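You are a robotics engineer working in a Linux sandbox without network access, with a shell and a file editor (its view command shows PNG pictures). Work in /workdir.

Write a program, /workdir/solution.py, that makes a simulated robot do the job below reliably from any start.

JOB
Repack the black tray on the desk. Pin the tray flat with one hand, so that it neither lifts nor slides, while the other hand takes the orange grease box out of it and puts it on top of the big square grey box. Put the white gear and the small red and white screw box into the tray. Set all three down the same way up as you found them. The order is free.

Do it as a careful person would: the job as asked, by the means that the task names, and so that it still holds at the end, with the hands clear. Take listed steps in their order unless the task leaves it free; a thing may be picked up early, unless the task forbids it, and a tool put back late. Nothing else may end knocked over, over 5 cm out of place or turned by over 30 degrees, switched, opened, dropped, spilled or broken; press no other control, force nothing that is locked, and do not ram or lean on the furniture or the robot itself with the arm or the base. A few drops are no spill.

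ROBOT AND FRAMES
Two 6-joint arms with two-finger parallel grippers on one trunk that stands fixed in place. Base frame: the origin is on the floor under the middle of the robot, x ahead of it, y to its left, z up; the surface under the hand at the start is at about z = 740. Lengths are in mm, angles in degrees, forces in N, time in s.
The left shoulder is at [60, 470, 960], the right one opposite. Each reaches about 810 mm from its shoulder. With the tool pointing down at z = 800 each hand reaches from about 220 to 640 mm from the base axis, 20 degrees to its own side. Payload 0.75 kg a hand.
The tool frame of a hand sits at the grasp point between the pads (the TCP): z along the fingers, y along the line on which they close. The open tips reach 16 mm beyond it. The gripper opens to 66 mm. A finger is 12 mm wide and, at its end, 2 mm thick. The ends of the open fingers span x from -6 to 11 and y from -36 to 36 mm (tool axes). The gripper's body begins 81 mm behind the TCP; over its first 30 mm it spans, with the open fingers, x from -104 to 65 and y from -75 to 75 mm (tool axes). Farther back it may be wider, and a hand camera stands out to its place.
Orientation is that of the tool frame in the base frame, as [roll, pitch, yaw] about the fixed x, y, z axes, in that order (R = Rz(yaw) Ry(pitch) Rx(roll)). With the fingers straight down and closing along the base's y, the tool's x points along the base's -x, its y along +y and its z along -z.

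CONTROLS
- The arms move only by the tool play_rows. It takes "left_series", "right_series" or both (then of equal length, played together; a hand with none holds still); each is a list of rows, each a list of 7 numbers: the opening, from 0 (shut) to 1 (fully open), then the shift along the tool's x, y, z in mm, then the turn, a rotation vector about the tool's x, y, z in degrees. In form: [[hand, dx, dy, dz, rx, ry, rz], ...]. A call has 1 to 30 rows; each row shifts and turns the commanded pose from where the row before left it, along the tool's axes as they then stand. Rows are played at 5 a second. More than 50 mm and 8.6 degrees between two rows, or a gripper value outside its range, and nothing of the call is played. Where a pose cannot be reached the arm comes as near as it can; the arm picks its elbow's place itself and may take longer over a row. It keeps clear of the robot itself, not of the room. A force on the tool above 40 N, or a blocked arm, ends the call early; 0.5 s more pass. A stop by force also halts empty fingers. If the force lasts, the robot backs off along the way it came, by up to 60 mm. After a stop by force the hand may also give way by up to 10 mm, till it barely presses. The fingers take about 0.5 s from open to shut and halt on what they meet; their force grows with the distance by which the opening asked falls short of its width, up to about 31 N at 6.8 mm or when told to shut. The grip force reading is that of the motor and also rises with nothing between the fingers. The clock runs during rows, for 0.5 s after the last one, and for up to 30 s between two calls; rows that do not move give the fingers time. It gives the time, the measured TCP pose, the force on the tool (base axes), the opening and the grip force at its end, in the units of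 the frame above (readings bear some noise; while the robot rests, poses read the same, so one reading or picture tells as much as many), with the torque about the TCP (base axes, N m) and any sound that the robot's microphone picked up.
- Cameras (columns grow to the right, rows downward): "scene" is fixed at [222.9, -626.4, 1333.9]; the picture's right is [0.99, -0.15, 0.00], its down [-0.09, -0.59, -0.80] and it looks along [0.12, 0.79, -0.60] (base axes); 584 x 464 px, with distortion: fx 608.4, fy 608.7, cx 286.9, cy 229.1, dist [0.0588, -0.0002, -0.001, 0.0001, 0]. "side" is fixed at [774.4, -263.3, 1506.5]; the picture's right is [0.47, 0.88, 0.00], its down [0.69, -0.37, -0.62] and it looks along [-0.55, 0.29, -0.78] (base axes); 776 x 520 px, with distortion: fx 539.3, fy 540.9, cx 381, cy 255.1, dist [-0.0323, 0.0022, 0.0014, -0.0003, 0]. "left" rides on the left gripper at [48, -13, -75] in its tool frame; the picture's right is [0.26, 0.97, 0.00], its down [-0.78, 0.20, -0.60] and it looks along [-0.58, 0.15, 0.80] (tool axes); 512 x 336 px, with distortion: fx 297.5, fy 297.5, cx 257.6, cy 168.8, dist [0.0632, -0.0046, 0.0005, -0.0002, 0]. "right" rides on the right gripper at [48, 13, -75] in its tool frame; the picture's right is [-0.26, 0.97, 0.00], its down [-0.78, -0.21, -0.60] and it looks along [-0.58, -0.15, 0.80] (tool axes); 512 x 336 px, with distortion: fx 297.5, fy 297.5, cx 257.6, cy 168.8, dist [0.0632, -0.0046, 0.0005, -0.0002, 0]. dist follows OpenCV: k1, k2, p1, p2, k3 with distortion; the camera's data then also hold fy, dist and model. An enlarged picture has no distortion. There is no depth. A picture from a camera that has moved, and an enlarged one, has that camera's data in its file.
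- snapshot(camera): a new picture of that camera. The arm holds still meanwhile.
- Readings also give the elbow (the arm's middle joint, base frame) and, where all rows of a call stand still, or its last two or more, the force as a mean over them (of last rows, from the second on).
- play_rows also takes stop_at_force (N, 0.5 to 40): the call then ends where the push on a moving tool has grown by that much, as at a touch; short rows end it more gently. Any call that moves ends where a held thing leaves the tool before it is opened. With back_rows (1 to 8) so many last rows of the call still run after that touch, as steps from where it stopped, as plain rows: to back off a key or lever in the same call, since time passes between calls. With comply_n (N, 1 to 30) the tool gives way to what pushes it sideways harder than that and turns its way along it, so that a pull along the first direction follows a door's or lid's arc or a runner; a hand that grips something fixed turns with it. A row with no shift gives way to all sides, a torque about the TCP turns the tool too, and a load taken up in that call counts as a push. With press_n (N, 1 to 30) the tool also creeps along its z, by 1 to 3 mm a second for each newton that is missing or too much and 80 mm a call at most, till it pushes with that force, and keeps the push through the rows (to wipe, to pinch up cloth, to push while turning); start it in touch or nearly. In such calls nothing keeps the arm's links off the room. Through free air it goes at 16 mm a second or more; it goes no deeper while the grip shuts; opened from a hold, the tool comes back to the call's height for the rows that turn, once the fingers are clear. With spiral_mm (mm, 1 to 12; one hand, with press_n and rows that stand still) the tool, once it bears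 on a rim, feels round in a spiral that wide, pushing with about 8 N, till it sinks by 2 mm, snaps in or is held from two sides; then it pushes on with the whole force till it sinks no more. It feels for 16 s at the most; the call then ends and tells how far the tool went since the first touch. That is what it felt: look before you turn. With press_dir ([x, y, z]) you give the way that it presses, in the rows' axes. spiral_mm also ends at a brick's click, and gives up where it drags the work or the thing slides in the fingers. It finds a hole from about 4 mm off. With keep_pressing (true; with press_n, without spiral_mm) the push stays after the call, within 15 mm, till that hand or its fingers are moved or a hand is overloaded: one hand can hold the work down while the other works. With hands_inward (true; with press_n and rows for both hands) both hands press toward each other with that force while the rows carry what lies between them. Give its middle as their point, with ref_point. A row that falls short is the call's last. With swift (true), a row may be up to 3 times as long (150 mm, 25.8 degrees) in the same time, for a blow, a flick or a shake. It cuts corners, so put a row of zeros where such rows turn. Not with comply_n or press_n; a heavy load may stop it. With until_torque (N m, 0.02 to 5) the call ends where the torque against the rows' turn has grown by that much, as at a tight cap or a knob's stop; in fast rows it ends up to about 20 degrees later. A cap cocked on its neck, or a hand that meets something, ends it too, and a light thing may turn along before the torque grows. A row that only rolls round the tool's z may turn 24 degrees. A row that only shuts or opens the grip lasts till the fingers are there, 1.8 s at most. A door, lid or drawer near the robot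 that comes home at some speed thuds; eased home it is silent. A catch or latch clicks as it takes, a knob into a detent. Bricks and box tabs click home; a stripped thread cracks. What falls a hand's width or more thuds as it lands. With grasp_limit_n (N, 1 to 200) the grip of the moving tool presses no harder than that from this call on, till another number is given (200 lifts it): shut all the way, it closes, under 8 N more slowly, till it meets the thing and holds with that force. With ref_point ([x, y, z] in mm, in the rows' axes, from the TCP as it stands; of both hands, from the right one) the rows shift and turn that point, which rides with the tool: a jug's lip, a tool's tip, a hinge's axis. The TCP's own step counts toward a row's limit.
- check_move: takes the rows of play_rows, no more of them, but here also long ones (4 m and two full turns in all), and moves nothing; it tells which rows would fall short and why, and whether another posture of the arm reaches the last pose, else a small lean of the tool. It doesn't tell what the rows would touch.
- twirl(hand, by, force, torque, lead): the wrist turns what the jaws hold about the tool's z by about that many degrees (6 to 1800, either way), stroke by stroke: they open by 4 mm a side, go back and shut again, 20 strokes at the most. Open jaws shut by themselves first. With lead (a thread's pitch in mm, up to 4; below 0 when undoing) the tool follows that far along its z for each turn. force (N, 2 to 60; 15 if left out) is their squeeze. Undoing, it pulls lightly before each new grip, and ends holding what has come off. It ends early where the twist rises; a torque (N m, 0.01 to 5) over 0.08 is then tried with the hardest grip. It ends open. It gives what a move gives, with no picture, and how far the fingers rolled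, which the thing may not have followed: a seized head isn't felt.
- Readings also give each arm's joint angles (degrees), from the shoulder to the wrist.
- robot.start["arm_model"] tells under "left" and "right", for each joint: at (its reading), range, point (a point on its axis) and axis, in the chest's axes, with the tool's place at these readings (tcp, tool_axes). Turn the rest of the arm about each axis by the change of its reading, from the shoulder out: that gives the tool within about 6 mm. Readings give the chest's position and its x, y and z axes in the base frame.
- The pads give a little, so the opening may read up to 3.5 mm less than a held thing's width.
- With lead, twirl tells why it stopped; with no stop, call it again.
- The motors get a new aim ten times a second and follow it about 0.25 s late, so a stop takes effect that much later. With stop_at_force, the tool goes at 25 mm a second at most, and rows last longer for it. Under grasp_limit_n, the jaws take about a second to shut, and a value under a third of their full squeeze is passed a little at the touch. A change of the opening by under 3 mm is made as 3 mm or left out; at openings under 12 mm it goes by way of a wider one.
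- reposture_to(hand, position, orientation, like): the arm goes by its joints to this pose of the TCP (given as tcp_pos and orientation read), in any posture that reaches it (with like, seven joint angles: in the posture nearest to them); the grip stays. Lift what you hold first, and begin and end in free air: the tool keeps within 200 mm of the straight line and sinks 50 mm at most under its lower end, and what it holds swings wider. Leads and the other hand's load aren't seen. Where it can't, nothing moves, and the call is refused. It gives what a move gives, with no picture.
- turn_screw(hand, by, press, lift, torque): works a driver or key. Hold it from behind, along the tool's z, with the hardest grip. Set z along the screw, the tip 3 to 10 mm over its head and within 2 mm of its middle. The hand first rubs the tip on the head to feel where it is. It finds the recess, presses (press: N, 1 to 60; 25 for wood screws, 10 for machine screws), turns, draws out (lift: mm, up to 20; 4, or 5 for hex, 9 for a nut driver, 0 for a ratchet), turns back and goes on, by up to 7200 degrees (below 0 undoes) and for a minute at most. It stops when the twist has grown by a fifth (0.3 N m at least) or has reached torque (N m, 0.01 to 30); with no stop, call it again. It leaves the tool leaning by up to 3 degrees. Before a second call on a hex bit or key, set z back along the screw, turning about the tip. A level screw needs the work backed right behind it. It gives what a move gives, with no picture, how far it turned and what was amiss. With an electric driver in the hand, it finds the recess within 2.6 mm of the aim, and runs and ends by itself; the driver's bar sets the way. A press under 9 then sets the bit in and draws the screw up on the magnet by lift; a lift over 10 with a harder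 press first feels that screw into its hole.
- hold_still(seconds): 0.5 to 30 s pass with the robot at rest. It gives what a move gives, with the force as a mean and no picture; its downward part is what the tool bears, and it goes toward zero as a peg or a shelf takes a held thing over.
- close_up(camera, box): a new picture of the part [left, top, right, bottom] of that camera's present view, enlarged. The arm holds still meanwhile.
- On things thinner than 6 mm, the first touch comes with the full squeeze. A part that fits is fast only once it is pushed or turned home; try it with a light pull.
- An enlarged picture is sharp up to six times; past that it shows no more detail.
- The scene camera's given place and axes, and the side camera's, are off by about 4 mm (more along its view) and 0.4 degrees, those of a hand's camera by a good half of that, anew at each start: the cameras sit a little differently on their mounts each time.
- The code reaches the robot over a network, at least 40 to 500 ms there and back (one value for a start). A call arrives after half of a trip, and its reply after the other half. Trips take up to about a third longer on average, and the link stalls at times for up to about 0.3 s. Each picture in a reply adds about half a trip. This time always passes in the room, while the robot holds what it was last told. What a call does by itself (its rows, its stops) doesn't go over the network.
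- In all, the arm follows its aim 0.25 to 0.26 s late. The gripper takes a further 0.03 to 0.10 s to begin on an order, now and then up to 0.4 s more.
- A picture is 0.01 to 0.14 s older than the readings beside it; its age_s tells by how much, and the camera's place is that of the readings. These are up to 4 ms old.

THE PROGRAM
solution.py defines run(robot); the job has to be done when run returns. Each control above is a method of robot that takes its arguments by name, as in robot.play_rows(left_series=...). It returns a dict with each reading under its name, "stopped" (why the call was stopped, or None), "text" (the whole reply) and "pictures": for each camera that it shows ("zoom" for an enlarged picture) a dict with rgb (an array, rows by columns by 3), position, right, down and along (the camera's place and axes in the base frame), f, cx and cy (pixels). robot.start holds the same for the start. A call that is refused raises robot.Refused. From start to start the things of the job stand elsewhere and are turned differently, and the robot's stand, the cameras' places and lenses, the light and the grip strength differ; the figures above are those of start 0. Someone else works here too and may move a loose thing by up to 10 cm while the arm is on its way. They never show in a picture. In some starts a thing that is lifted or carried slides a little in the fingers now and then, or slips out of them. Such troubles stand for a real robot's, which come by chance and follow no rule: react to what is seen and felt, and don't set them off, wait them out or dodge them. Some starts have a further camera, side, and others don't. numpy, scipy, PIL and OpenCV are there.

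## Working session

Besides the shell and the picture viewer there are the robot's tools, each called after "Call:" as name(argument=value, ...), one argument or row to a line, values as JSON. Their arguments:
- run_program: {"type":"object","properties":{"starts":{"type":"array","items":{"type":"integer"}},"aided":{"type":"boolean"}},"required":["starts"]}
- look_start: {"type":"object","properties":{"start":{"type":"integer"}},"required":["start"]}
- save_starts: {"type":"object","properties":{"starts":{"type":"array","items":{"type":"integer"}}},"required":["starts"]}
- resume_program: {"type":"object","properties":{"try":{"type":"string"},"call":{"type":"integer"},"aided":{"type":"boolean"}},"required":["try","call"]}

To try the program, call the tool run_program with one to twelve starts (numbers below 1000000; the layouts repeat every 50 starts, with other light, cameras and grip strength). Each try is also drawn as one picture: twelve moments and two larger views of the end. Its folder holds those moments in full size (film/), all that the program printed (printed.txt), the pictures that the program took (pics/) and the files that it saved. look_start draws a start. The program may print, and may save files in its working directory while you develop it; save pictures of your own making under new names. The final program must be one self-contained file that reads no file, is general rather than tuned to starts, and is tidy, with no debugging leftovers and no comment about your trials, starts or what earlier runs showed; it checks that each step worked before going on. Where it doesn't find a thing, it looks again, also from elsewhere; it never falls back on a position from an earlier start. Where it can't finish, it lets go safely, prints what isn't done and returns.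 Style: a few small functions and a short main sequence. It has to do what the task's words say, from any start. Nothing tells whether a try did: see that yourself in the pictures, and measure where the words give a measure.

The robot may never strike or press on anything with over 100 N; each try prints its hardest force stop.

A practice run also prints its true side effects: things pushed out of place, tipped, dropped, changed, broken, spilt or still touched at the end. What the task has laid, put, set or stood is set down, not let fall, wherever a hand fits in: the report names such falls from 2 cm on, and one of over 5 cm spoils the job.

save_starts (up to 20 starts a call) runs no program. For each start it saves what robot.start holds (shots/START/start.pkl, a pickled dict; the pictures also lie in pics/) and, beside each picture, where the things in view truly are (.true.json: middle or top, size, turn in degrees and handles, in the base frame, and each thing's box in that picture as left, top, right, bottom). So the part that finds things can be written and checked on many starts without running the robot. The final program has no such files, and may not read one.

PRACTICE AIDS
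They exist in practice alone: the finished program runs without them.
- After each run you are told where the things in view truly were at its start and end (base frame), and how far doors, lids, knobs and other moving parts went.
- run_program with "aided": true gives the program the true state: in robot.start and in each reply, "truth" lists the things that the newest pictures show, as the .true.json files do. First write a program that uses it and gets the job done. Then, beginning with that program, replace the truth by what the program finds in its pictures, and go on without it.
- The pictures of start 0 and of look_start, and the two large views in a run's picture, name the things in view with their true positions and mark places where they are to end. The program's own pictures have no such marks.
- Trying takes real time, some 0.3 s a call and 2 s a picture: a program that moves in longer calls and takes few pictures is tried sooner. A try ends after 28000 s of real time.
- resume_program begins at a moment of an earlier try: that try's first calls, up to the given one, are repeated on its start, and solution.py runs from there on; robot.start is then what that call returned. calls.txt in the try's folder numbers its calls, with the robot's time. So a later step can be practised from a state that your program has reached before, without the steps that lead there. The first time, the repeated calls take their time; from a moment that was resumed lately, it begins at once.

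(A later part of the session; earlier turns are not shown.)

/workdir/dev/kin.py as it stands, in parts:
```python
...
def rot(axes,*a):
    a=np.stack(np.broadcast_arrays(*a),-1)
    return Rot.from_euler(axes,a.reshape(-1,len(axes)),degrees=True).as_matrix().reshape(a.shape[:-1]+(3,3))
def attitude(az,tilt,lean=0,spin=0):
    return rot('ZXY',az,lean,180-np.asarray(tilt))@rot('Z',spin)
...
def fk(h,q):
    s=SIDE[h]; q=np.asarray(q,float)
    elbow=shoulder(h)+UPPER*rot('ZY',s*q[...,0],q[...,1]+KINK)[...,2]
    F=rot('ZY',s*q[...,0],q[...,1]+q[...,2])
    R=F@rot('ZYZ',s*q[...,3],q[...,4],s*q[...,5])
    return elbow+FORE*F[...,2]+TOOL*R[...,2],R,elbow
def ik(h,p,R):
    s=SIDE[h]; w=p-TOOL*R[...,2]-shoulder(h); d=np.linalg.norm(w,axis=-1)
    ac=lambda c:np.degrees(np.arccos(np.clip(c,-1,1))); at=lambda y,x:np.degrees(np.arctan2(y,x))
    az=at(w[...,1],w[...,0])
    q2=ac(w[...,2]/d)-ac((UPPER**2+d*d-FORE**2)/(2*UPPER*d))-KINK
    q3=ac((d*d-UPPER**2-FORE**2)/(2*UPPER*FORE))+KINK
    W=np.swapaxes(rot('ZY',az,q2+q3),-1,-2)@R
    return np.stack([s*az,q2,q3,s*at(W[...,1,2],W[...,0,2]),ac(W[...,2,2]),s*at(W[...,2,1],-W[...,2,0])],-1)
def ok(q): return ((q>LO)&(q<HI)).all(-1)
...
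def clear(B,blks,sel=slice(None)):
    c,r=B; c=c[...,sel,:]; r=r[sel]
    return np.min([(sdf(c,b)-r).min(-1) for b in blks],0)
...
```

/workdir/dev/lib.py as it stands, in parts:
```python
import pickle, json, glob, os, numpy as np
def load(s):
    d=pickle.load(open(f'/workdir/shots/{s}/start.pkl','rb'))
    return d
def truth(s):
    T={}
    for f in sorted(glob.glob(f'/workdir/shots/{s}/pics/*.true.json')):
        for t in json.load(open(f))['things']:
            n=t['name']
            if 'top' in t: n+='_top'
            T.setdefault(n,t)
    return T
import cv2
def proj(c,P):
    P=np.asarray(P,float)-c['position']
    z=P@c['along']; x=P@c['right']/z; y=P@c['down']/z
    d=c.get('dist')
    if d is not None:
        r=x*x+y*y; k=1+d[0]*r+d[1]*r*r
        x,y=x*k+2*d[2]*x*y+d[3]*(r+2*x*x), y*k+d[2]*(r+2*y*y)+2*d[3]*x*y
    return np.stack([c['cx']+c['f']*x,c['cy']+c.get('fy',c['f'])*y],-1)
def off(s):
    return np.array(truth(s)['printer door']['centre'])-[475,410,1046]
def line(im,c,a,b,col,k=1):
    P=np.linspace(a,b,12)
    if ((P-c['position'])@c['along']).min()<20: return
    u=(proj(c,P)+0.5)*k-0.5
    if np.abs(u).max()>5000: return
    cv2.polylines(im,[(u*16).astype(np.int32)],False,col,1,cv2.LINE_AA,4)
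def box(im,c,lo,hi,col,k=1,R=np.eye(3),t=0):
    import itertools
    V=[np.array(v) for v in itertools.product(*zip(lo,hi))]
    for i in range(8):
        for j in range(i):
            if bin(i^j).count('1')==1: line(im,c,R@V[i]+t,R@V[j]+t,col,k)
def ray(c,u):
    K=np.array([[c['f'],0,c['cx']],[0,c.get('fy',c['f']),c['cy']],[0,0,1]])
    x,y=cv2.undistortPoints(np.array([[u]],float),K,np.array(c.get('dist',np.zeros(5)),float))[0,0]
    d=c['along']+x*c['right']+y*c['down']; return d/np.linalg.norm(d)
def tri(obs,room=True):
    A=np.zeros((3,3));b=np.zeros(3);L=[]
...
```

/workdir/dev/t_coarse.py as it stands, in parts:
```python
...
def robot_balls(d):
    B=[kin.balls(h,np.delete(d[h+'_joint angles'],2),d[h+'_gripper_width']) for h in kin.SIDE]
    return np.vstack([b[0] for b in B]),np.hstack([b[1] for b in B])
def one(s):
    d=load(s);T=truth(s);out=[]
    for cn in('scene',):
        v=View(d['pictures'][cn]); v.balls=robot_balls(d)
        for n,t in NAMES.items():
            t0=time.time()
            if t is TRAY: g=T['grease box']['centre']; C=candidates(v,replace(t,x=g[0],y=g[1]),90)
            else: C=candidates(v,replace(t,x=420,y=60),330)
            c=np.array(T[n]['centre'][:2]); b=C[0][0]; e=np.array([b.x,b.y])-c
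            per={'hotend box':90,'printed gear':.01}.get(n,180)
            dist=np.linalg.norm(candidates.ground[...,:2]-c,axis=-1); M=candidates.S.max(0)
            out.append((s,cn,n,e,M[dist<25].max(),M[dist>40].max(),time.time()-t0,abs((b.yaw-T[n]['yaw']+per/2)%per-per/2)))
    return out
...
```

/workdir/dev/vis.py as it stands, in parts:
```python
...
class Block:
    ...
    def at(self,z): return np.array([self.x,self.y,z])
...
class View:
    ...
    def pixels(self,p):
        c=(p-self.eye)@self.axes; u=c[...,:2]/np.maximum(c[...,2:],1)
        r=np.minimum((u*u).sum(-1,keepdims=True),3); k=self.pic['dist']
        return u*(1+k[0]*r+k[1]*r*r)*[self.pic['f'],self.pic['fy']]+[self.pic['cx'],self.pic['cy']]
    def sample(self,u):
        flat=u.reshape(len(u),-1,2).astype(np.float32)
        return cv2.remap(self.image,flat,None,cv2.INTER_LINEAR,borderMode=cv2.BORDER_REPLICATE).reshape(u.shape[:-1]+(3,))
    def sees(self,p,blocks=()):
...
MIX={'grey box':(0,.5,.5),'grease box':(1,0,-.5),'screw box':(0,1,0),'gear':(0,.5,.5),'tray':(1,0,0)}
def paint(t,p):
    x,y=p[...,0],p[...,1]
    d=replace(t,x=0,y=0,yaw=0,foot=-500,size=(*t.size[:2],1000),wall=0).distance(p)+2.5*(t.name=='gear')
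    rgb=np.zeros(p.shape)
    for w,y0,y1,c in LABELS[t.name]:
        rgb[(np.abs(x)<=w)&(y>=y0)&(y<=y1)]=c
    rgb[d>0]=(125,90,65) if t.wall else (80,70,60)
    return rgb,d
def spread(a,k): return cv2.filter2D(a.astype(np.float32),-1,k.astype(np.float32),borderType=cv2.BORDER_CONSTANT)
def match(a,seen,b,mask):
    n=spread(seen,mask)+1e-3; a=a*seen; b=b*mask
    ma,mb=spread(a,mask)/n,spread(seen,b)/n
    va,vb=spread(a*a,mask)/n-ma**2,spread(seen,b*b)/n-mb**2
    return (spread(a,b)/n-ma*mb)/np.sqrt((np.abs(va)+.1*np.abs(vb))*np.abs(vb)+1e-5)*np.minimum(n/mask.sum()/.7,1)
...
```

```bash
cd /workdir/dev; cp vis.py vis_ncc.py; python3 - <<'E'
s=open('vis.py').read()
s=s[:s.index('def match')]
s+='''
BLUR=.8;FLOOR=.25
def slopes(rgb,mix):
    """Directions in which a mix of the colours grows, as unit vectors where the slope is clear."""
    g=np.dstack(np.gradient(cv2.GaussianBlur(np.sqrt(np.abs(rgb@mix)),(0,0),BLUR)))
    return g/np.hypot(np.linalg.norm(g,axis=-1,keepdims=True),FLOOR)
def candidates(view,t,reach,count=3,step=3):
    r=int(np.hypot(*t.size[:2])/2/step)+3; n=int(reach/step)+r
    square=lambda k:np.dstack(np.meshgrid(*[np.arange(-k,k+1.)*step]*2,0))[...,:3]
    ground=square(n)+t.at(0); g=0
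    for z in((t.foot,t.top) if t.wall else (t.top,)):
        p=ground+[0,0,z]; rgb=view.sample(view.pixels(p)); seen=view.sees(p)[...,None]
        g=g+slopes(rgb,MIX[t.name])*seen
    pat,d=paint(t,square(r)); k=np.linalg.norm(square(r),axis=-1)<min(t.size[:2])/2.2
    off=np.log((np.abs(spread(rgb*seen,k)/(spread(seen,k)[...,None]+1e-3))+25)/(pat[k].mean(0)+25))
    colour=1 if t.wall else np.exp(-off.var(-1)/.25**2-(off.mean(-1)/.8)**2)
    yaws=np.arange(0,{'gear':1,'tray':180}.get(t.name,360),3 if t.wall else 7.5)
    S=[]
    for yaw in yaws:
        k=np.dstack(np.gradient(cv2.GaussianBlur(np.sqrt(paint(t,square(r)@rot('Z',yaw))[0]@MIX[t.name]),(0,0),BLUR)))
        k/=np.linalg.norm(k,axis=-1).sum()
        S.append((spread(g[...,0],k[...,0])+spread(g[...,1],k[...,1]))*colour)
    S=np.array(S)[:,r:-r,r:-r]; ground=ground[r:-r,r:-r]
    candidates.S=S.copy();candidates.ground=ground
    out=[]
    for _ in range(count):
        k,i,j=np.unravel_index(S.argmax(),S.shape)
        out.append((replace(t,x=ground[i,j,0],y=ground[i,j,1],yaw=yaws[k]),S[k,i,j]))
        S[:,np.linalg.norm(ground-ground[i,j],axis=-1)<25]=-1
    return out
'''
open('vis.py','w').write(s)
E
export OMP_NUM_THREADS=1 OPENBLAS_NUM_THREADS=1; time python3 t_coarse.py
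```

```text
tool tray true [0.38 0.54 0.86] false [0.74 0.89 1.12] t 0.36 err [15. 64. 77.] yaw [ 0. 87. 90.] bad [(1, 0.43, 0.55), (2, 0.38, 0.69), (6, 0.67, 0.73), (9, 0.64, 0.67), (12, 0.8, 0.81), (14, 0.66, 0.8), (15, 0.71, 0.72), (16, 0.76, 0.76), (19, 0.54, 0.67), (20, 0.61, 0.66), (21, 0.73, 0.77), (23, 0.76, 0.71), (24, 0.86, 0.83), (32, 0.61, 0.62), (37, 0.46, 0.66), (41, 0.74, 0.7), (51, 0.89, 0.86), (53, 0.71, 0.81), (56, 0.86, 0.83)]
grease box true [0.65 0.74 0.88] false [0.52 0.59 0.64] t 0.63 err [ 7. 14. 21.] yaw [0. 1. 4.] bad []
hotend box true [0.5  0.54 0.77] false [0.38 0.45 0.52] t 0.45 err [ 7. 14. 21.] yaw [2. 4. 4.] bad []
screw box true [0.68 0.82 0.88] false [0.61 0.63 0.65] t 0.63 err [ 6. 13. 18.] yaw [2. 4. 5.] bad []
printed gear true [0.5  0.78 0.9 ] false [0.68 0.72 0.73] t 0.1 err [  7.  13. 123.] yaw [0. 0. 0.] bad [(38, 0.68, 0.68), (48, 0.5, 0.63)]
real	1m9.164s
user	2m0.904s
sys	0m7.467s
```

```bash
cd /workdir/dev; cat > t_tray.py <<'E'
from t_coarse import *
ims=[]
for s in[1,2,6,9,12,14,16,20,21,24,32,37,41,51,53,56,34,25]:
    d=load(s);T=truth(s); v=View(d['pictures']['scene']); v.balls=robot_balls(d)
    t=T['tool tray']; g=T['grease box']['centre']
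    b=candidates(v,replace(TRAY,x=g[0],y=g[1]),90)[0][0]
    c=d['pictures']['scene']; u=proj(c,t['centre']); k=1.6
    im=cv2.resize((255*(c['rgb'][:,:,::-1]/255.)**.7).astype(np.uint8),None,fx=k,fy=k)
    box(im,c,[-97.5,-85,0],[97.5,85,32],(0,255,0),k,rot('Z',b.yaw),b.at(740))
    im=cv2.getRectSubPix(im,(330,300),tuple(u*k)); cv2.putText(im,str(s),(5,20),0,.7,(0,255,255),2); ims.append(im)
cv2.imwrite('v.png',np.vstack([np.hstack(ims[i*6:i*6+6]) for i in range(3)]))
E
python3 t_tray.py
```

```text
(no output)
```

View /workdir/dev/v.png

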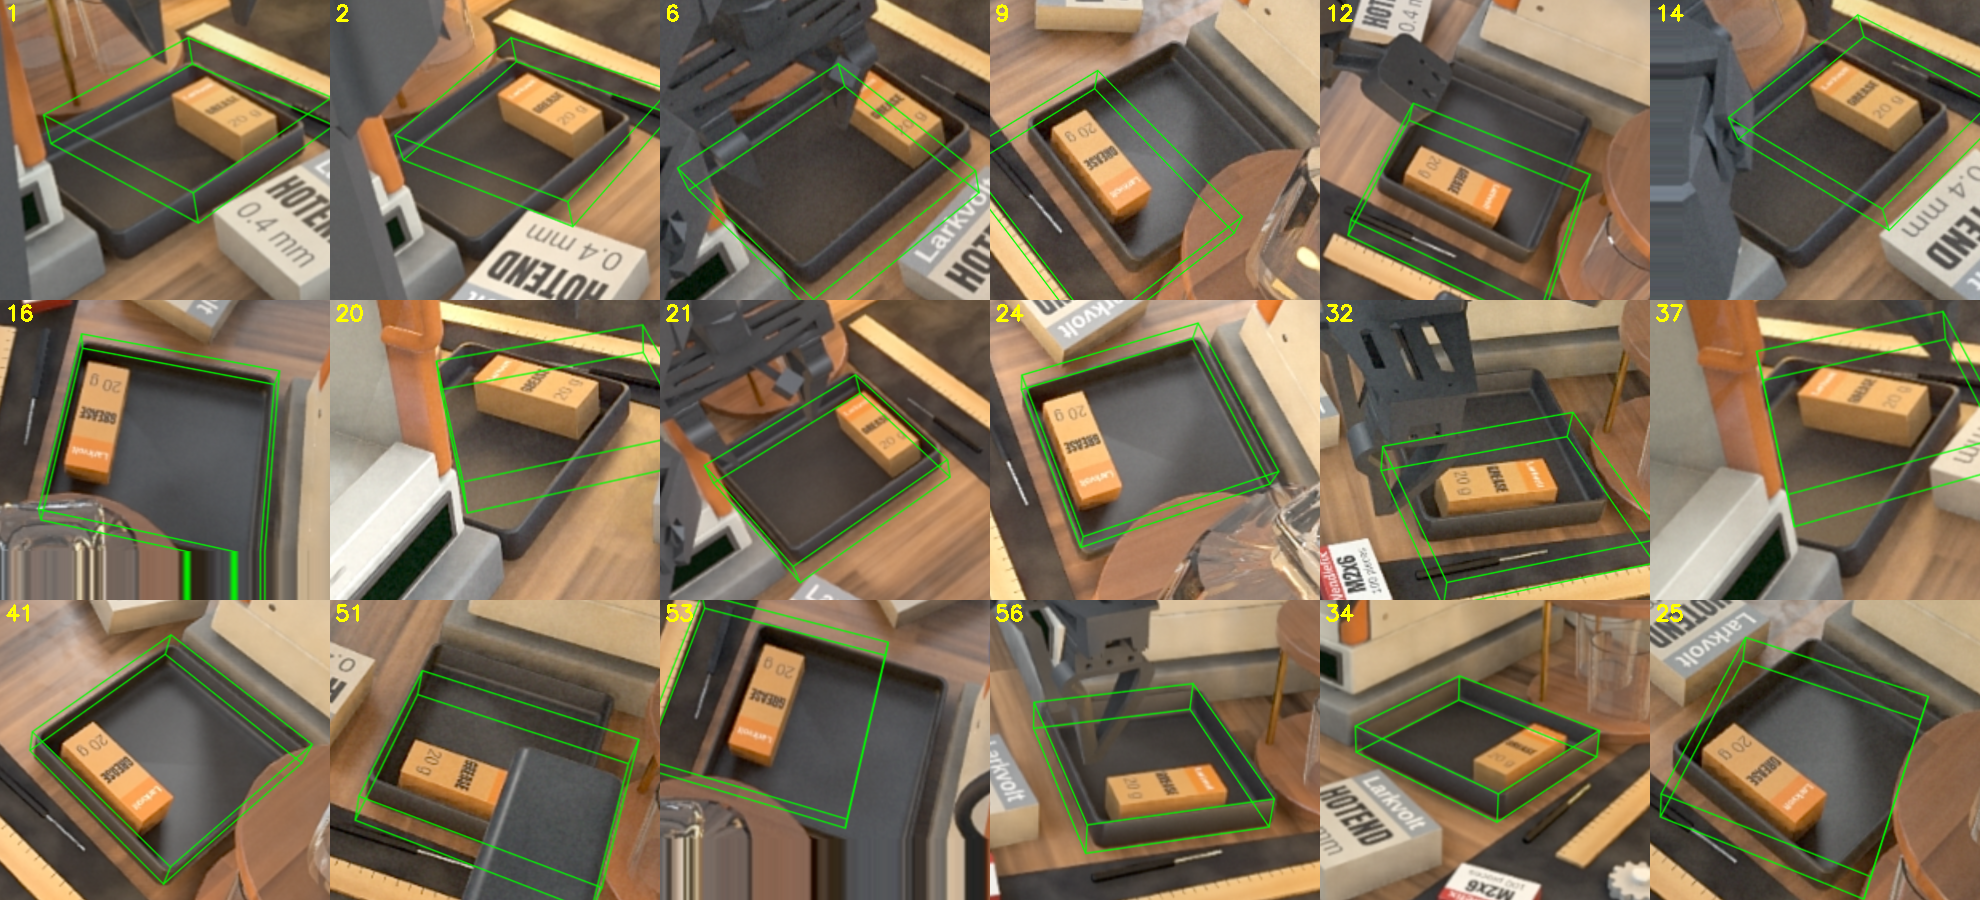

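```bash
cd /workdir; python3 - <<'E'
k=open('dev/kin.py').read()
s=k+'''
import pickle
LOG=[]
def pose(r,h):
    return np.array(r[h+'_tcp_pos'],float), Rot.from_euler('xyz',r[h+'_orientation'],degrees=True).as_matrix()
def run(robot):
    S={'r':robot.start}
    T={t['name']:t for t in robot.start['truth'] if 'centre' in t} if isinstance(robot.start['truth'],list) else robot.start['truth']
    print(str(robot.start['truth'])[:300])
    def go(h,p,R,g=1.0):
        q0=np.delete(S['r'][h+'_joint angles'],2); q1=ik(h,np.array(p,float),R)
        if not ok(q1): print('skip',h,p,q1.round()); return False
        for it in range(2):
            q0=ik(h,*pose(S['r'],h))
            P,Rs,_=fk(h,np.linspace(q0,q1,40))
            n=int(max(1,np.linalg.norm(np.diff(P,axis=0),axis=1).sum()/25,np.degrees(Rot.from_matrix(np.swapaxes(Rs[:-1],1,2)@Rs[1:]).magnitude().sum())/6))+1
            P,Rs,_=fk(h,np.linspace(q0,q1,n+1))
            rows=[[g,*(Rs[i].T@(P[i+1]-P[i])),*Rot.from_matrix(Rs[i].T@Rs[i+1]).as_rotvec(degrees=True)] for i in range(n)]
            for i in range(0,n,30):
                S['r']=r=robot.play_rows(**{h+'_series':np.array(rows[i:i+30]).tolist()})
            pm,Rm=pose(r,h)
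            print(h,'t',r['time_s'],'err',(pm-p).round(1),np.degrees(Rot.from_matrix(Rm@R.T).as_rotvec()).round(1),r['stopped'])
        return True
    def look(h,p,R):
        if go(h,p,R):
            r=robot.snapshot(camera=h); LOG.append((h,S['r'],r))
    tr=np.array(T['tool tray']['centre']); g=np.array(T['grease box']['centre']); hb=np.array(T['hotend box']['centre']); sb=np.array(T['screw box']['centre']); ge=np.array(T['printed gear']['centre'])
    go('right',[250,-260,1020],attitude(30,0))
    look('left',[tr[0]-200,tr[1]-30,950],attitude(0,0))
    look('left',[tr[0]-150,tr[1]-50,920],attitude(0,10))
    for az,t,d in[(0,25,70),(0,25,45),(0,35,60),(-30,30,60),(-90,5,60),(-180,-25,60),(-180,-15,80)]:
        R=attitude(az,t); look('left',[tr[0]-20,tr[1]-62,775]-d*R[:,2],R)
    go('left',[300,100,930],attitude(-90,0))
    look('left',hb+[0,0,110],attitude(-90,0))
    go('left',[250,260,1020],attitude(-60,0))
    for az,t,d in[(0,0,80),(50,30,80),(50,45,70),(90,20,80)]:
        R=attitude(az,t); look('right',sb-d*R[:,2]+[0,0,20],R)
    go('right',[330,-50,930],attitude(30,0))
    for az,t,d in[(0,0,80),(10,30,70)]:
        R=attitude(az,t); look('right',ge-d*R[:,2]+[0,0,20],R)
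    go('right',[330,-50,930],attitude(30,0))
    for az,t in[(30,45),(60,45)]:
        R=attitude(az,t); look('right',tr+[-85,-70,45]-50*R[:,2],R)
    pickle.dump((robot.start,LOG),open('log.pkl','wb'))
'''
open('solution.py','w').write(s); open('dev/exp2.py','w').write(s)
E
```

```text
(no output)
```

Call:
run_program(
  starts=[2,3,12],
  aided=true,
)

```text
start 2: the program ran to its end; ended at 72 s after 61 calls; force stops 0; side effects: none; picture: runs/006_start2/film.png
truly, at the start (base frame, mm): tool tray middle [490.0, 117.0, 756.0], turned -90.0 degrees; grease box middle [480.0, 55.0, 761.0], turned -90.0 degrees; hotend box middle [322.0, 211.0, 760.0], turned 12.0 degrees; printed gear middle [364.0, -84.0, 753.0], turned -90.0 degrees; tool tray top [490.0, 117.0, 744.0], turned -90.0 degrees; screw box middle [276.0, -57.0, 755.0], turned -114.0 degrees; printer door middle [425.0, 410.0, 1046.0], turned to 0.0 degrees (shut 0.0, open 115.0); bodkin middle [450.0, -14.0, 747.0], turned 5.0 degrees; printer stop button middle [423.0, 405.0, 821.0], slid to -0.0 (shut 0.0, open 3.0); ruler middle [530.0, -55.0, 745.0], turned -86.0 degrees; printer start button middle [423.0, 445.0, 821.0], slid to -0.0 (shut 0.0, open 3.0); decanter middle [685.0, 76.0, 999.0], turned -75.0 degrees; build plate middle [594.0, 425.0, 916.0], turned -90.0 degrees; desk vise crank middle [610.0, -324.0, 933.0], turned to 0.0 degrees (shut 0.0, open 360.0); printer heated bed middle [627.0, 425.0, 908.0], slid to -0.0 (shut 0.0, open 252.0); whisky stand middle [685.0, 76.0, 822.0], turned -90.0 degrees
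truly, at the end (base frame, mm): tool tray middle [490.0, 117.0, 756.0], turned -90.0 degrees; grease box middle [480.0, 55.0, 761.0], turned -90.0 degrees; hotend box middle [322.0, 211.0, 760.0], turned 12.0 degrees; printed gear middle [364.0, -84.0, 753.0], turned -90.0 degrees; tool tray top [490.0, 117.0, 744.0], turned -90.0 degrees; screw box middle [276.0, -57.0, 755.0], turned -114.0 degrees; bodkin middle [450.0, -14.0, 747.0], turned 5.0 degrees; ruler middle [530.0, -55.0, 745.0], turned -86.0 degrees; printer door middle [425.0, 410.0, 1046.0], turned to 0.0 degrees (shut 0.0, open 115.0); whisky glass middle [649.0, 46.0, 799.0], turned -90.0 degrees; whisky stand middle [685.0, 76.0, 822.0], turned -90.0 degrees; decanter middle [685.0, 76.0, 999.0], turned -75.0 degrees; whisky glass middle [713.0, 106.0, 798.0], turned -90.0 degrees; salt lamp button middle [722.0, -125.0, 749.0], slid to -0.0 (shut 0.0, open 3.0); salt lamp middle [765.0, -126.0, 834.0], turned -90.0 degrees; decanter stopper middle [685.0, 78.0, 1104.0], turned -75.0 degrees
truly, parts that move: printer door turns from 0 (shut) to 115 (open) degrees: 0 at the start, 0 to 0 on the way, 0 at the end; printer stop button slides from 0 (shut) to 3 (open) mm: -0 at the start, -0 to -0 on the way, -0 at the end; printer start button slides from 0 (shut) to 3 (open) mm: -0 at the start, -0 to -0 on the way, -0 at the end; desk vise crank turns from 0 (shut) to 360 (open) degrees: 0 at the start, 0 to 0 on the way, 0 at the end; printer heated bed slides from 0 (shut) to 252 (open) mm: -0 at the start, -0 to -0 on the way, -0 at the end; salt lamp button slides from 0 (shut) to 3 (open) mm: -0 at the start, -0 to -0 on the way, -0 at the end; printer model dial turns from -60 (shut) to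 60 (open) degrees: -60 at the start, -60 to -60 on the way, -60 at the end; printer power switch turns from -18 (shut) to 18 (open) degrees: -18 at the start, -18 to -18 on the way, -18 at the end
right t 2.5 err [ 0.9  1.6 -1.6] [-0.1  0.2 -0.1] None
right t 3.5 err [ 0.  -0.1 -0.3] [0.1 0.1 0. ] None
left t 5.3 err [2.  0.  8.4] [-0.5 -0.4  0.1] None
left t 6.3 err [ 0.8 -0.5 -0.8] [-0.3 -0.3  0.1] None
left t 7.6 err [-5.8  5.1 -4.8] [ 1.2  0.8 -0.5] None
left t 8.6 err [ 0.8 -0.6 -1.3] [-0.1 -0.2 -0. ] None
left t 10.5 err [-0.  -1.2  0.9] [-0.   0.4  0.5] None
left t 11.5 err [ 3.2 -2.6  1.8] [-0.3 -0.5  0.1] None
left t 12.6 err [-0.4 -0.2  2.3] [-0.4 -0.4  0. ] None
left t 13.6 err [-1.6  1.3 -3.6] [ 0.4  0.3 -0.5] None
left t 14.7 err [  1.3   2.6 -19.7] [1.5 1.5 0.6] None
left t 15.7 err [-1.   0.7  1.7] [ 0.2 -0.6 -0.2] None
left t 17.7 err [-1.6 -2.2 -0.6] [-0.3  0.1 -0. ] None
left t 18.7 err [-0.8 -1.2 -0.7] [-0.3  0.2 -0. ] None
left t 21.8 err [ 1.7  0.5 18.4] [-1.2 -1.3 -0.2] None
left t 22.9 err [0.8 0.3 0.3] [ 0.1  0.1 -0.2] None
left t 26.8 err [ -0.2   2.7 -18.8] [1.4 1.2 1.1] None
left t 27.8 err [-0.  -0.6  0. ] [ 0.3 -0.  -0.5] None
left t 28.9 err [-2.  -0.1  6.5] [-0.6 -0.8 -0.6] None
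left t 29.9 err [ 1.1 -1.7 12.7] [-1.1 -0.3 -0.1] None
left t 33.8 err [  3.  -1. -12.] [1.2 0.2 0. ] None
left t 34.8 err [-1.1 -1.   0. ] [-0.2  0.2  0.1] None
left t 36.6 err [-2.9 -2.2  1.6] [-0.2  0.5  0.1] None
left t 37.6 err [0.3 1.2 0. ] [-0.2 -0.3 -0.2] None
left t 39.7 err [-0.4  3.3 -0.2] [-0.2 -0.5  0.2] None
left t 40.7 err [-1.9  1.9  3.6] [-0.2 -0.5  0.2] None
right t 43.5 err [ 0.6 -3.7  4.4] [-0.1 -0.3  0.2] None
right t 44.8 err [0.8 2.4 1.2] [ 0.3 -0.2  0. ] None
right t 47.5 err [  1.1   0.5 -10.7] [-1.1  0.6 -0.8] None
right t 48.5 err [-0.7  1.2  1.2] [-0.2 -0.2  0.8] None
right t 50.0 err [ 1.3  2.6 14.4] [ 2.  -0.3 -1. ] None
right t 51.0 err [-1.5  0.6  1.6] [ 0.4 -0.5  0.8] None
right t 54.5 err [-0.5 -4.2 -5.8] [-0.9 -0.   0.2] None
right t 55.5 err [ 0.  -0.9 -2.9] [-0.4  0.6 -0.2] None
right t 58.4 err [-0.7  0.3  3.4] [ 0.6 -0.   0.2] None
right t 59.4 err [-0.2 -0.4  0.7] [ 0.   0.1 -0. ] None
right t 61.2 err [2.7 4.8 4.9] [ 0.3 -0.5  0. ] None
right t 62.2 err [ 0.  -0.7 -3.4] [ 0.   0.2 -0.1] None
right t 64.1 err [ -0.1  -4.6 -13.6] [-1.6  0.6 -0.8] None
right t 65.1 err [-0.9 -1.  -0.7] [-0.3  0.2  0.5] None
right t 67.2 err [-3.2 -1.2 13.7] [ 1.2 -1.1  0.4] None
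right t 68.2 err [-0.7  0.4  0.6] [ 0.4  0.3 -0.1] None
right t 70.8 err [4.8 1.  5.2] [ 0.4 -0.2 -0.8] None
right t 71.8 err [-0.3  1.6 -0.3] [ 0.2 -0.   0.3] None
skip right [387.32233047  16.38137822 836.35533906] [ 55.  34.  97.  41.   6. -44.]

start 3: the program crashed; ended at 65 s after 46 calls; force stops 0; side effects: none; picture: runs/006_start3/film.png
truly, at the start (base frame, mm): tool tray middle [490.0, 117.0, 756.0], turned -90.0 degrees; grease box middle [480.0, 55.0, 761.0], turned -90.0 degrees; hotend box middle [277.0, 152.0, 760.0], turned 134.0 degrees; printed gear middle [288.0, -137.0, 753.0], turned -167.0 degrees; tool tray top [490.0, 117.0, 744.0], turned -90.0 degrees; screw box middle [318.0, -20.0, 755.0], turned -5.0 degrees; printer door middle [425.0, 410.0, 1046.0], turned to 0.0 degrees (shut 0.0, open 115.0); bodkin middle [450.0, -14.0, 747.0], turned 5.0 degrees; ruler middle [530.0, -55.0, 745.0], turned -86.0 degrees; desk vise crank middle [610.0, -324.0, 933.0], turned to 0.0 degrees (shut 0.0, open 360.0); printer model dial middle [413.0, 510.0, 818.0], turned to -60.0 degrees (shut -60.0, open 60.0); build plate middle [594.0, 425.0, 916.0], turned -90.0 degrees; decanter middle [685.0, 76.0, 999.0], turned -75.0 degrees; desk vise cam lever middle [626.0, -356.0, 904.0], turned to -0.0 degrees (shut 0.0, open 70.0); printer heated bed middle [627.0, 425.0, 908.0], slid to -0.0 (shut 0.0, open 252.0); whisky glass middle [649.0, 46.0, 799.0], turned -90.0 degrees
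truly, at the end (base frame, mm): tool tray middle [490.0, 117.0, 756.0], turned -90.0 degrees; grease box middle [480.0, 55.0, 761.0], turned -90.0 degrees; hotend box middle [277.0, 152.0, 760.0], turned 134.0 degrees; printed gear middle [288.0, -137.0, 753.0], turned -167.0 degrees; tool tray top [490.0, 117.0, 744.0], turned -90.0 degrees; screw box middle [318.0, -20.0, 755.0], turned -5.0 degrees; bodkin middle [450.0, -14.0, 747.0], turned 5.0 degrees; printer door middle [425.0, 410.0, 1046.0], turned to 0.0 degrees (shut 0.0, open 115.0); ruler middle [530.0, -55.0, 745.0], turned -86.0 degrees; whisky glass middle [649.0, 46.0, 799.0], turned -90.0 degrees; build plate middle [594.0, 425.0, 916.0], turned -90.0 degrees; printer heated bed middle [627.0, 425.0, 908.0], slid to -0.0 (shut 0.0, open 252.0); whisky stand middle [685.0, 76.0, 822.0], turned -90.0 degrees; desk vise crank middle [610.0, -324.0, 933.0], turned to 0.0 degrees (shut 0.0, open 360.0); decanter middle [685.0, 76.0, 999.0], turned -75.0 degrees
truly, parts that move: printer door turns from 0 (shut) to 115 (open) degrees: 0 at the start, 0 to 0 on the way, 0 at the end; desk vise crank turns from 0 (shut) to 360 (open) degrees: 0 at the start, 0 to 0 on the way, 0 at the end; printer model dial turns from -60 (shut) to 60 (open) degrees: -60 at the start, -60 to -60 on the way, -60 at the end; desk vise cam lever turns from 0 (shut) to 70 (open) degrees: -0 at the start, -0 to -0 on the way, -0 at the end; printer heated bed slides from 0 (shut) to 252 (open) mm: -0 at the start, -0 to -0 on the way, -0 at the end; salt lamp button slides from 0 (shut) to 3 (open) mm: -0 at the start, -0 to -0 on the way, -0 at the end
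5 err [ 0.  -0.4 -0.9] [ 0.2 -0.1 -0.1] None
left t 8.5 err [-2.8 -1.1  1. ] [0.1 0.5 0. ] None
left t 9.7 err [ 2.1 -1.4  0.6] [-0.2 -0.2  0.1] None
left t 12.2 err [-1.6  2.  -1.1] [0.3 0.2 0. ] None
left t 13.5 err [ 1.8 -0.5  0.2] [-0.2 -0.   0.1] None
left t 15.3 err [-1.4 -0.4  0.2] [-0.1  0.  -0. ] None
left t 16.6 err [0.6 0.4 0.5] [-0.2 -0.1  0.1] None
left t 18.4 err [  2.9   2.2 -18.3] [1.5 1.  0.2] None
left t 19.7 err [ 0.8 -0.2  0.1] [-0.  -0.2 -0.2] None
left t 22.2 err [-3.1 -2.4  0.7] [-0.2 -0.  -0. ] None
left t 23.5 err [-0.4  0.4  0.3] [-0.3  0.1 -0. ] None
left t 27.4 err [ 1.4 -1.6 17. ] [-0.8 -1.5  0. ] None
left t 28.8 err [-0.4 -0.1  1.2] [-0.2  0.3  0.1] None
left t 33.4 err [  1.1   4.2 -20.6] [1.5 1.2 0.6] None
left t 34.6 err [ 0.3 -0.3  0.6] [-0.1 -0.1 -0.5] None
left t 36.4 err [-2.6 -1.6 13.4] [-0.9 -1.1 -0.2] None
left t 37.8 err [ 0.5 -1.1  6.1] [-0.3  0.  -0.2] None
left t 42.4 err [  4.1   0.2 -11.9] [0.7 0.5 0. ] None
left t 43.7 err [-1.8 -0.3  0.4] [0.2 0.  0.2] None
left t 45.3 err [-0.3 -2.2  1.8] [0.3 0.1 0.2] None
left t 46.6 err [-0.5  1.5 -0.5] [-0.3  0.  -0.3] None
left t 49.6 err [ 0.6 -1.4  4.1] [-1.2 -0.6 -0.3] None
left t 50.8 err [-0.7  2.   3.1] [-0.4 -0.3  0.3] None
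right t 54.4 err [-0.7 -2.6  3.3] [-0.3  0.2  0.2] None
right t 55.6 err [ 0.2  1.7 -1. ] [-0.3  0.  -0.4] None
right t 59.1 err [  1.5   0.1 -10.7] [-0.7  0.4 -0.2] None
right t 60.4 err [1.7 1.  0.1] [ 0.3 -0.5  0.1] None
right t 62.7 err [1.2 0.  9.7] [ 1.2 -0.4 -0.5] None
right t 63.9 err [-2.9 -0.5  4.1] [ 0.3 -0.1  0.6] None
Traceback (most recent call last):
  File "solution.py", line 101, in run
    R=attitude(az,t); look('right',sb-d*R[:,2]+[0,0,20],R)
                      ~~~~^^^^^^^^^^^^^^^^^^^^^^^^^^^^^^^^
  File "solution.py", line 89, in look
    if go(h,p,R):
       ~~^^^^^^^
  File "solution.py", line 84, in go
    S['r']=r=robot.play_rows(**{h+'_series':np.array(rows[i:i+30]).tolist()})
             ~~~~~~~~~~~~~~~^^^^^^^^^^^^^^^^^^^^^^^^^^^^^^^^^^^^^^^^^^^^^^^^^
Refused: row 14 steps farther than a row can; nothing moved

start 12: the program ran to its end; ended at 76 s after 55 calls; force stops 0; side effects: none; picture: runs/006_start12/film.png
truly, at the start (base frame, mm): tool tray middle [540.0, 117.0, 756.0], turned -90.0 degrees; grease box middle [530.0, 55.0, 761.0], turned -90.0 degrees; hotend box middle [349.0, 253.0, 760.0], turned 103.0 degrees; printed gear middle [478.0, -148.0, 753.0], turned -31.0 degrees; tool tray top [540.0, 117.0, 744.0], turned -90.0 degrees; screw box middle [295.0, -84.0, 755.0], turned 78.0 degrees; bodkin middle [500.0, -14.0, 747.0], turned 5.0 degrees; ruler middle [580.0, -55.0, 745.0], turned -86.0 degrees; printer door middle [475.0, 410.0, 1046.0], turned to 0.0 degrees (shut 0.0, open 115.0); desk vise crank middle [660.0, -324.0, 933.0], turned to 0.0 degrees (shut 0.0, open 360.0); whisky glass middle [699.0, 46.0, 799.0], turned -90.0 degrees; decanter middle [735.0, 76.0, 999.0],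 turned -75.0 degrees; printer stop button middle [474.0, 405.0, 821.0], slid to -0.0 (shut 0.0, open 3.0); whisky stand middle [735.0, 76.0, 822.0], turned -90.0 degrees; desk vise middle [667.0, -365.0, 845.0], turned 10.0 degrees; salt lamp button middle [772.0, -125.0, 749.0], slid to -0.0 (shut 0.0, open 3.0)
truly, at the end (base frame, mm): tool tray middle [540.0, 117.0, 756.0], turned -90.0 degrees; grease box middle [530.0, 55.0, 761.0], turned -90.0 degrees; hotend box middle [349.0, 253.0, 760.0], turned 103.0 degrees; printed gear middle [478.0, -148.0, 753.0], turned -31.0 degrees; tool tray top [540.0, 117.0, 744.0], turned -90.0 degrees; screw box middle [295.0, -84.0, 755.0], turned 78.0 degrees; bodkin middle [500.0, -14.0, 747.0], turned 5.0 degrees; ruler middle [580.0, -55.0, 745.0], turned -86.0 degrees; printer door middle [475.0, 410.0, 1046.0], turned to 0.0 degrees (shut 0.0, open 115.0); whisky glass middle [699.0, 46.0, 799.0], turned -90.0 degrees; whisky stand middle [735.0, 76.0, 822.0], turned -90.0 degrees; printer stop button middle [474.0, 405.0, 821.0], slid to -0.0 (shut 0.0, open 3.0); decanter middle [735.0, 76.0, 999.0], turned -75.0 degrees; whisky glass middle [763.0, 106.0, 798.0], turned -90.0 degrees; salt lamp button middle [772.0, -125.0, 749.0], slid to -0.0 (shut 0.0, open 3.0); salt lamp middle [815.0, -126.0, 834.0], turned -90.0 degrees
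truly, parts that move: printer door turns from 0 (shut) to 115 (open) degrees: 0 at the start, 0 to 0 on the way, 0 at the end; desk vise crank turns from 0 (shut) to 360 (open) degrees: 0 at the start, 0 to 0 on the way, 0 at the end; printer stop button slides from 0 (shut) to 3 (open) mm: -0 at the start, -0 to -0 on the way, -0 at the end; salt lamp button slides from 0 (shut) to 3 (open) mm: -0 at the start, -0 to -0 on the way, -0 at the end; printer heated bed slides from 0 (shut) to 252 (open) mm: -0 at the start, -0 to -0 on the way, -0 at the end; printer start button slides from 0 (shut) to 3 (open) mm: -0 at the start, -0 to -0 on the way, -0 at the end; printer model dial turns from -60 (shut) to 60 (open) degrees: -60 at the start, -60 to -60 on the way, -60 at the end; printer power switch turns from -18 (shut) to 18 (open) degrees: -18 at the start, -18 to -18 on the way, -18 at the end
t_top_z': [744.0, 778.0]}, {'name': 'hotend b
right t 2.8 err [ 2.6 -0.2 -0.3] [-0.1  0.  -0.4] None
right t 3.9 err [-0.4  0.7 -0.2] [-0.1 -0.1  0.3] None
left t 5.6 err [-0.1 -0.3  7.4] [-0.5 -0.4 -0. ] None
left t 6.8 err [-0.5 -0.7 -1.2] [ 0.  -0.1  0. ] None
left t 8.6 err [-3.4  1.6 -5.7] [ 0.5  0.8 -0.1] None
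left t 9.8 err [ 1.5 -0.1 -1.5] [ 0.1 -0.   0. ] None
left t 12.0 err [-1.3  1.9  2.7] [0.3 0.2 0.1] None
left t 13.2 err [ 1.3 -0.3  0.6] [-0.1 -0.3  0.2] None
left t 14.6 err [-0.4  0.6 -0.5] [-0.2 -0.2 -0.3] None
left t 15.8 err [ 1.4 -1.9  1.4] [-0.5 -0.  -0.1] None
left t 17.2 err [ -1.1   3.5 -21.9] [1.7 1.4 0.5] None
left t 18.4 err [ 0.6  0.3 -0.1] [-0.1 -0.2  0.2] None
left t 20.6 err [-0.9 -3.1  0.7] [ 0.2 -0.  -0.3] None
left t 21.8 err [-0.3 -0.5  0.5] [-0.   0.1 -0.2] None
skip left [520.          60.22934456 834.77168189] [ 40.  72.  11.   4.  94. -49.]
left t 28.0 err [ 3.5  0.9 19.6] [-2.  -1.1  0.5] None
left t 29.2 err [0.3 0.4 0.4] [ 0.2 -0.  -0. ] None
left t 30.7 err [-0.5 -2.1  0.2] [ 0.2 -0.6 -0.4] None
left t 31.8 err [-0.3 -0.5  0. ] [0.2 0.5 0.1] None
left t 36.1 err [  3.2  -1.4 -12.3] [ 1.  -0.  -0.5] None
left t 37.2 err [-1.2  1.   0. ] [0.  0.  0.2] None
left t 39.3 err [-3.2 -3.4  0.9] [-0.3  0.7  0.2] None
left t 40.5 err [-0.8  1.4  0.7] [-0.3  0.6  0.3] None
left t 43.1 err [ 1.1  4.  -3.6] [-0.2 -1.  -0.5] None
left t 44.3 err [-3.7  1.6  2.4] [-0.1 -0.5  0. ] None
right t 47.2 err [ 0.9 -3.2  5.1] [ 0.1 -0.1  0.2] None
right t 48.3 err [-1.1  0.6 -0.3] [-0.  -0.1 -0.3] None
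right t 51.8 err [  2.5   1.5 -10.8] [-1.   0.4 -0.2] None
right t 52.9 err [-0.4  0.9  0. ] [ 0.1 -0.1  0.4] None
skip right [ 263.18363656 -121.91726543  824.49747468] [  65.   15.  139. -149.   21.  161.]
right t 55.6 err [-3.8 -1.7  9.4] [ 1.1 -0.6 -0. ] None
right t 56.7 err [0.5 0.8 0.3] [0.3 0.1 0.1] None
right t 60.0 err [ 3.1 -1.4 -0.9] [-0.4  0.3  0. ] None
right t 61.1 err [ 0.3  2.9 -0.8] [-0.1 -0.  -0.4] None
right t 63.5 err [-5.5 -1.2 -2.4] [-0.   0.3  0.6] None
right t 64.6 err [2.  2.4 1. ] [ 0.3 -0.1 -0.2] None
right t 66.9 err [  1.5  -3.6 -13.7] [-1.4  1.2 -0.7] None
right t 68.0 err [0.6 0.8 0.5] [ 0.2 -0.5  0.3] None
right t 70.7 err [ 1.2 -5.3 16.6] [ 0.8 -1.2  0. ] None
right t 71.8 err [-2.1  0.3 -0.7] [-0.2  0.2  0.2] None
right t 74.4 err [0.7 4.8 2.7] [ 0.6 -0.1 -0.5] None
right t 75.6 err [-2.4  1.  -4.9] [-0.1  0.3  0.5] None
skip right [437.32233047  16.38137822 836.35533906] [ 50.  39.  88.  39.  11. -45.]
```

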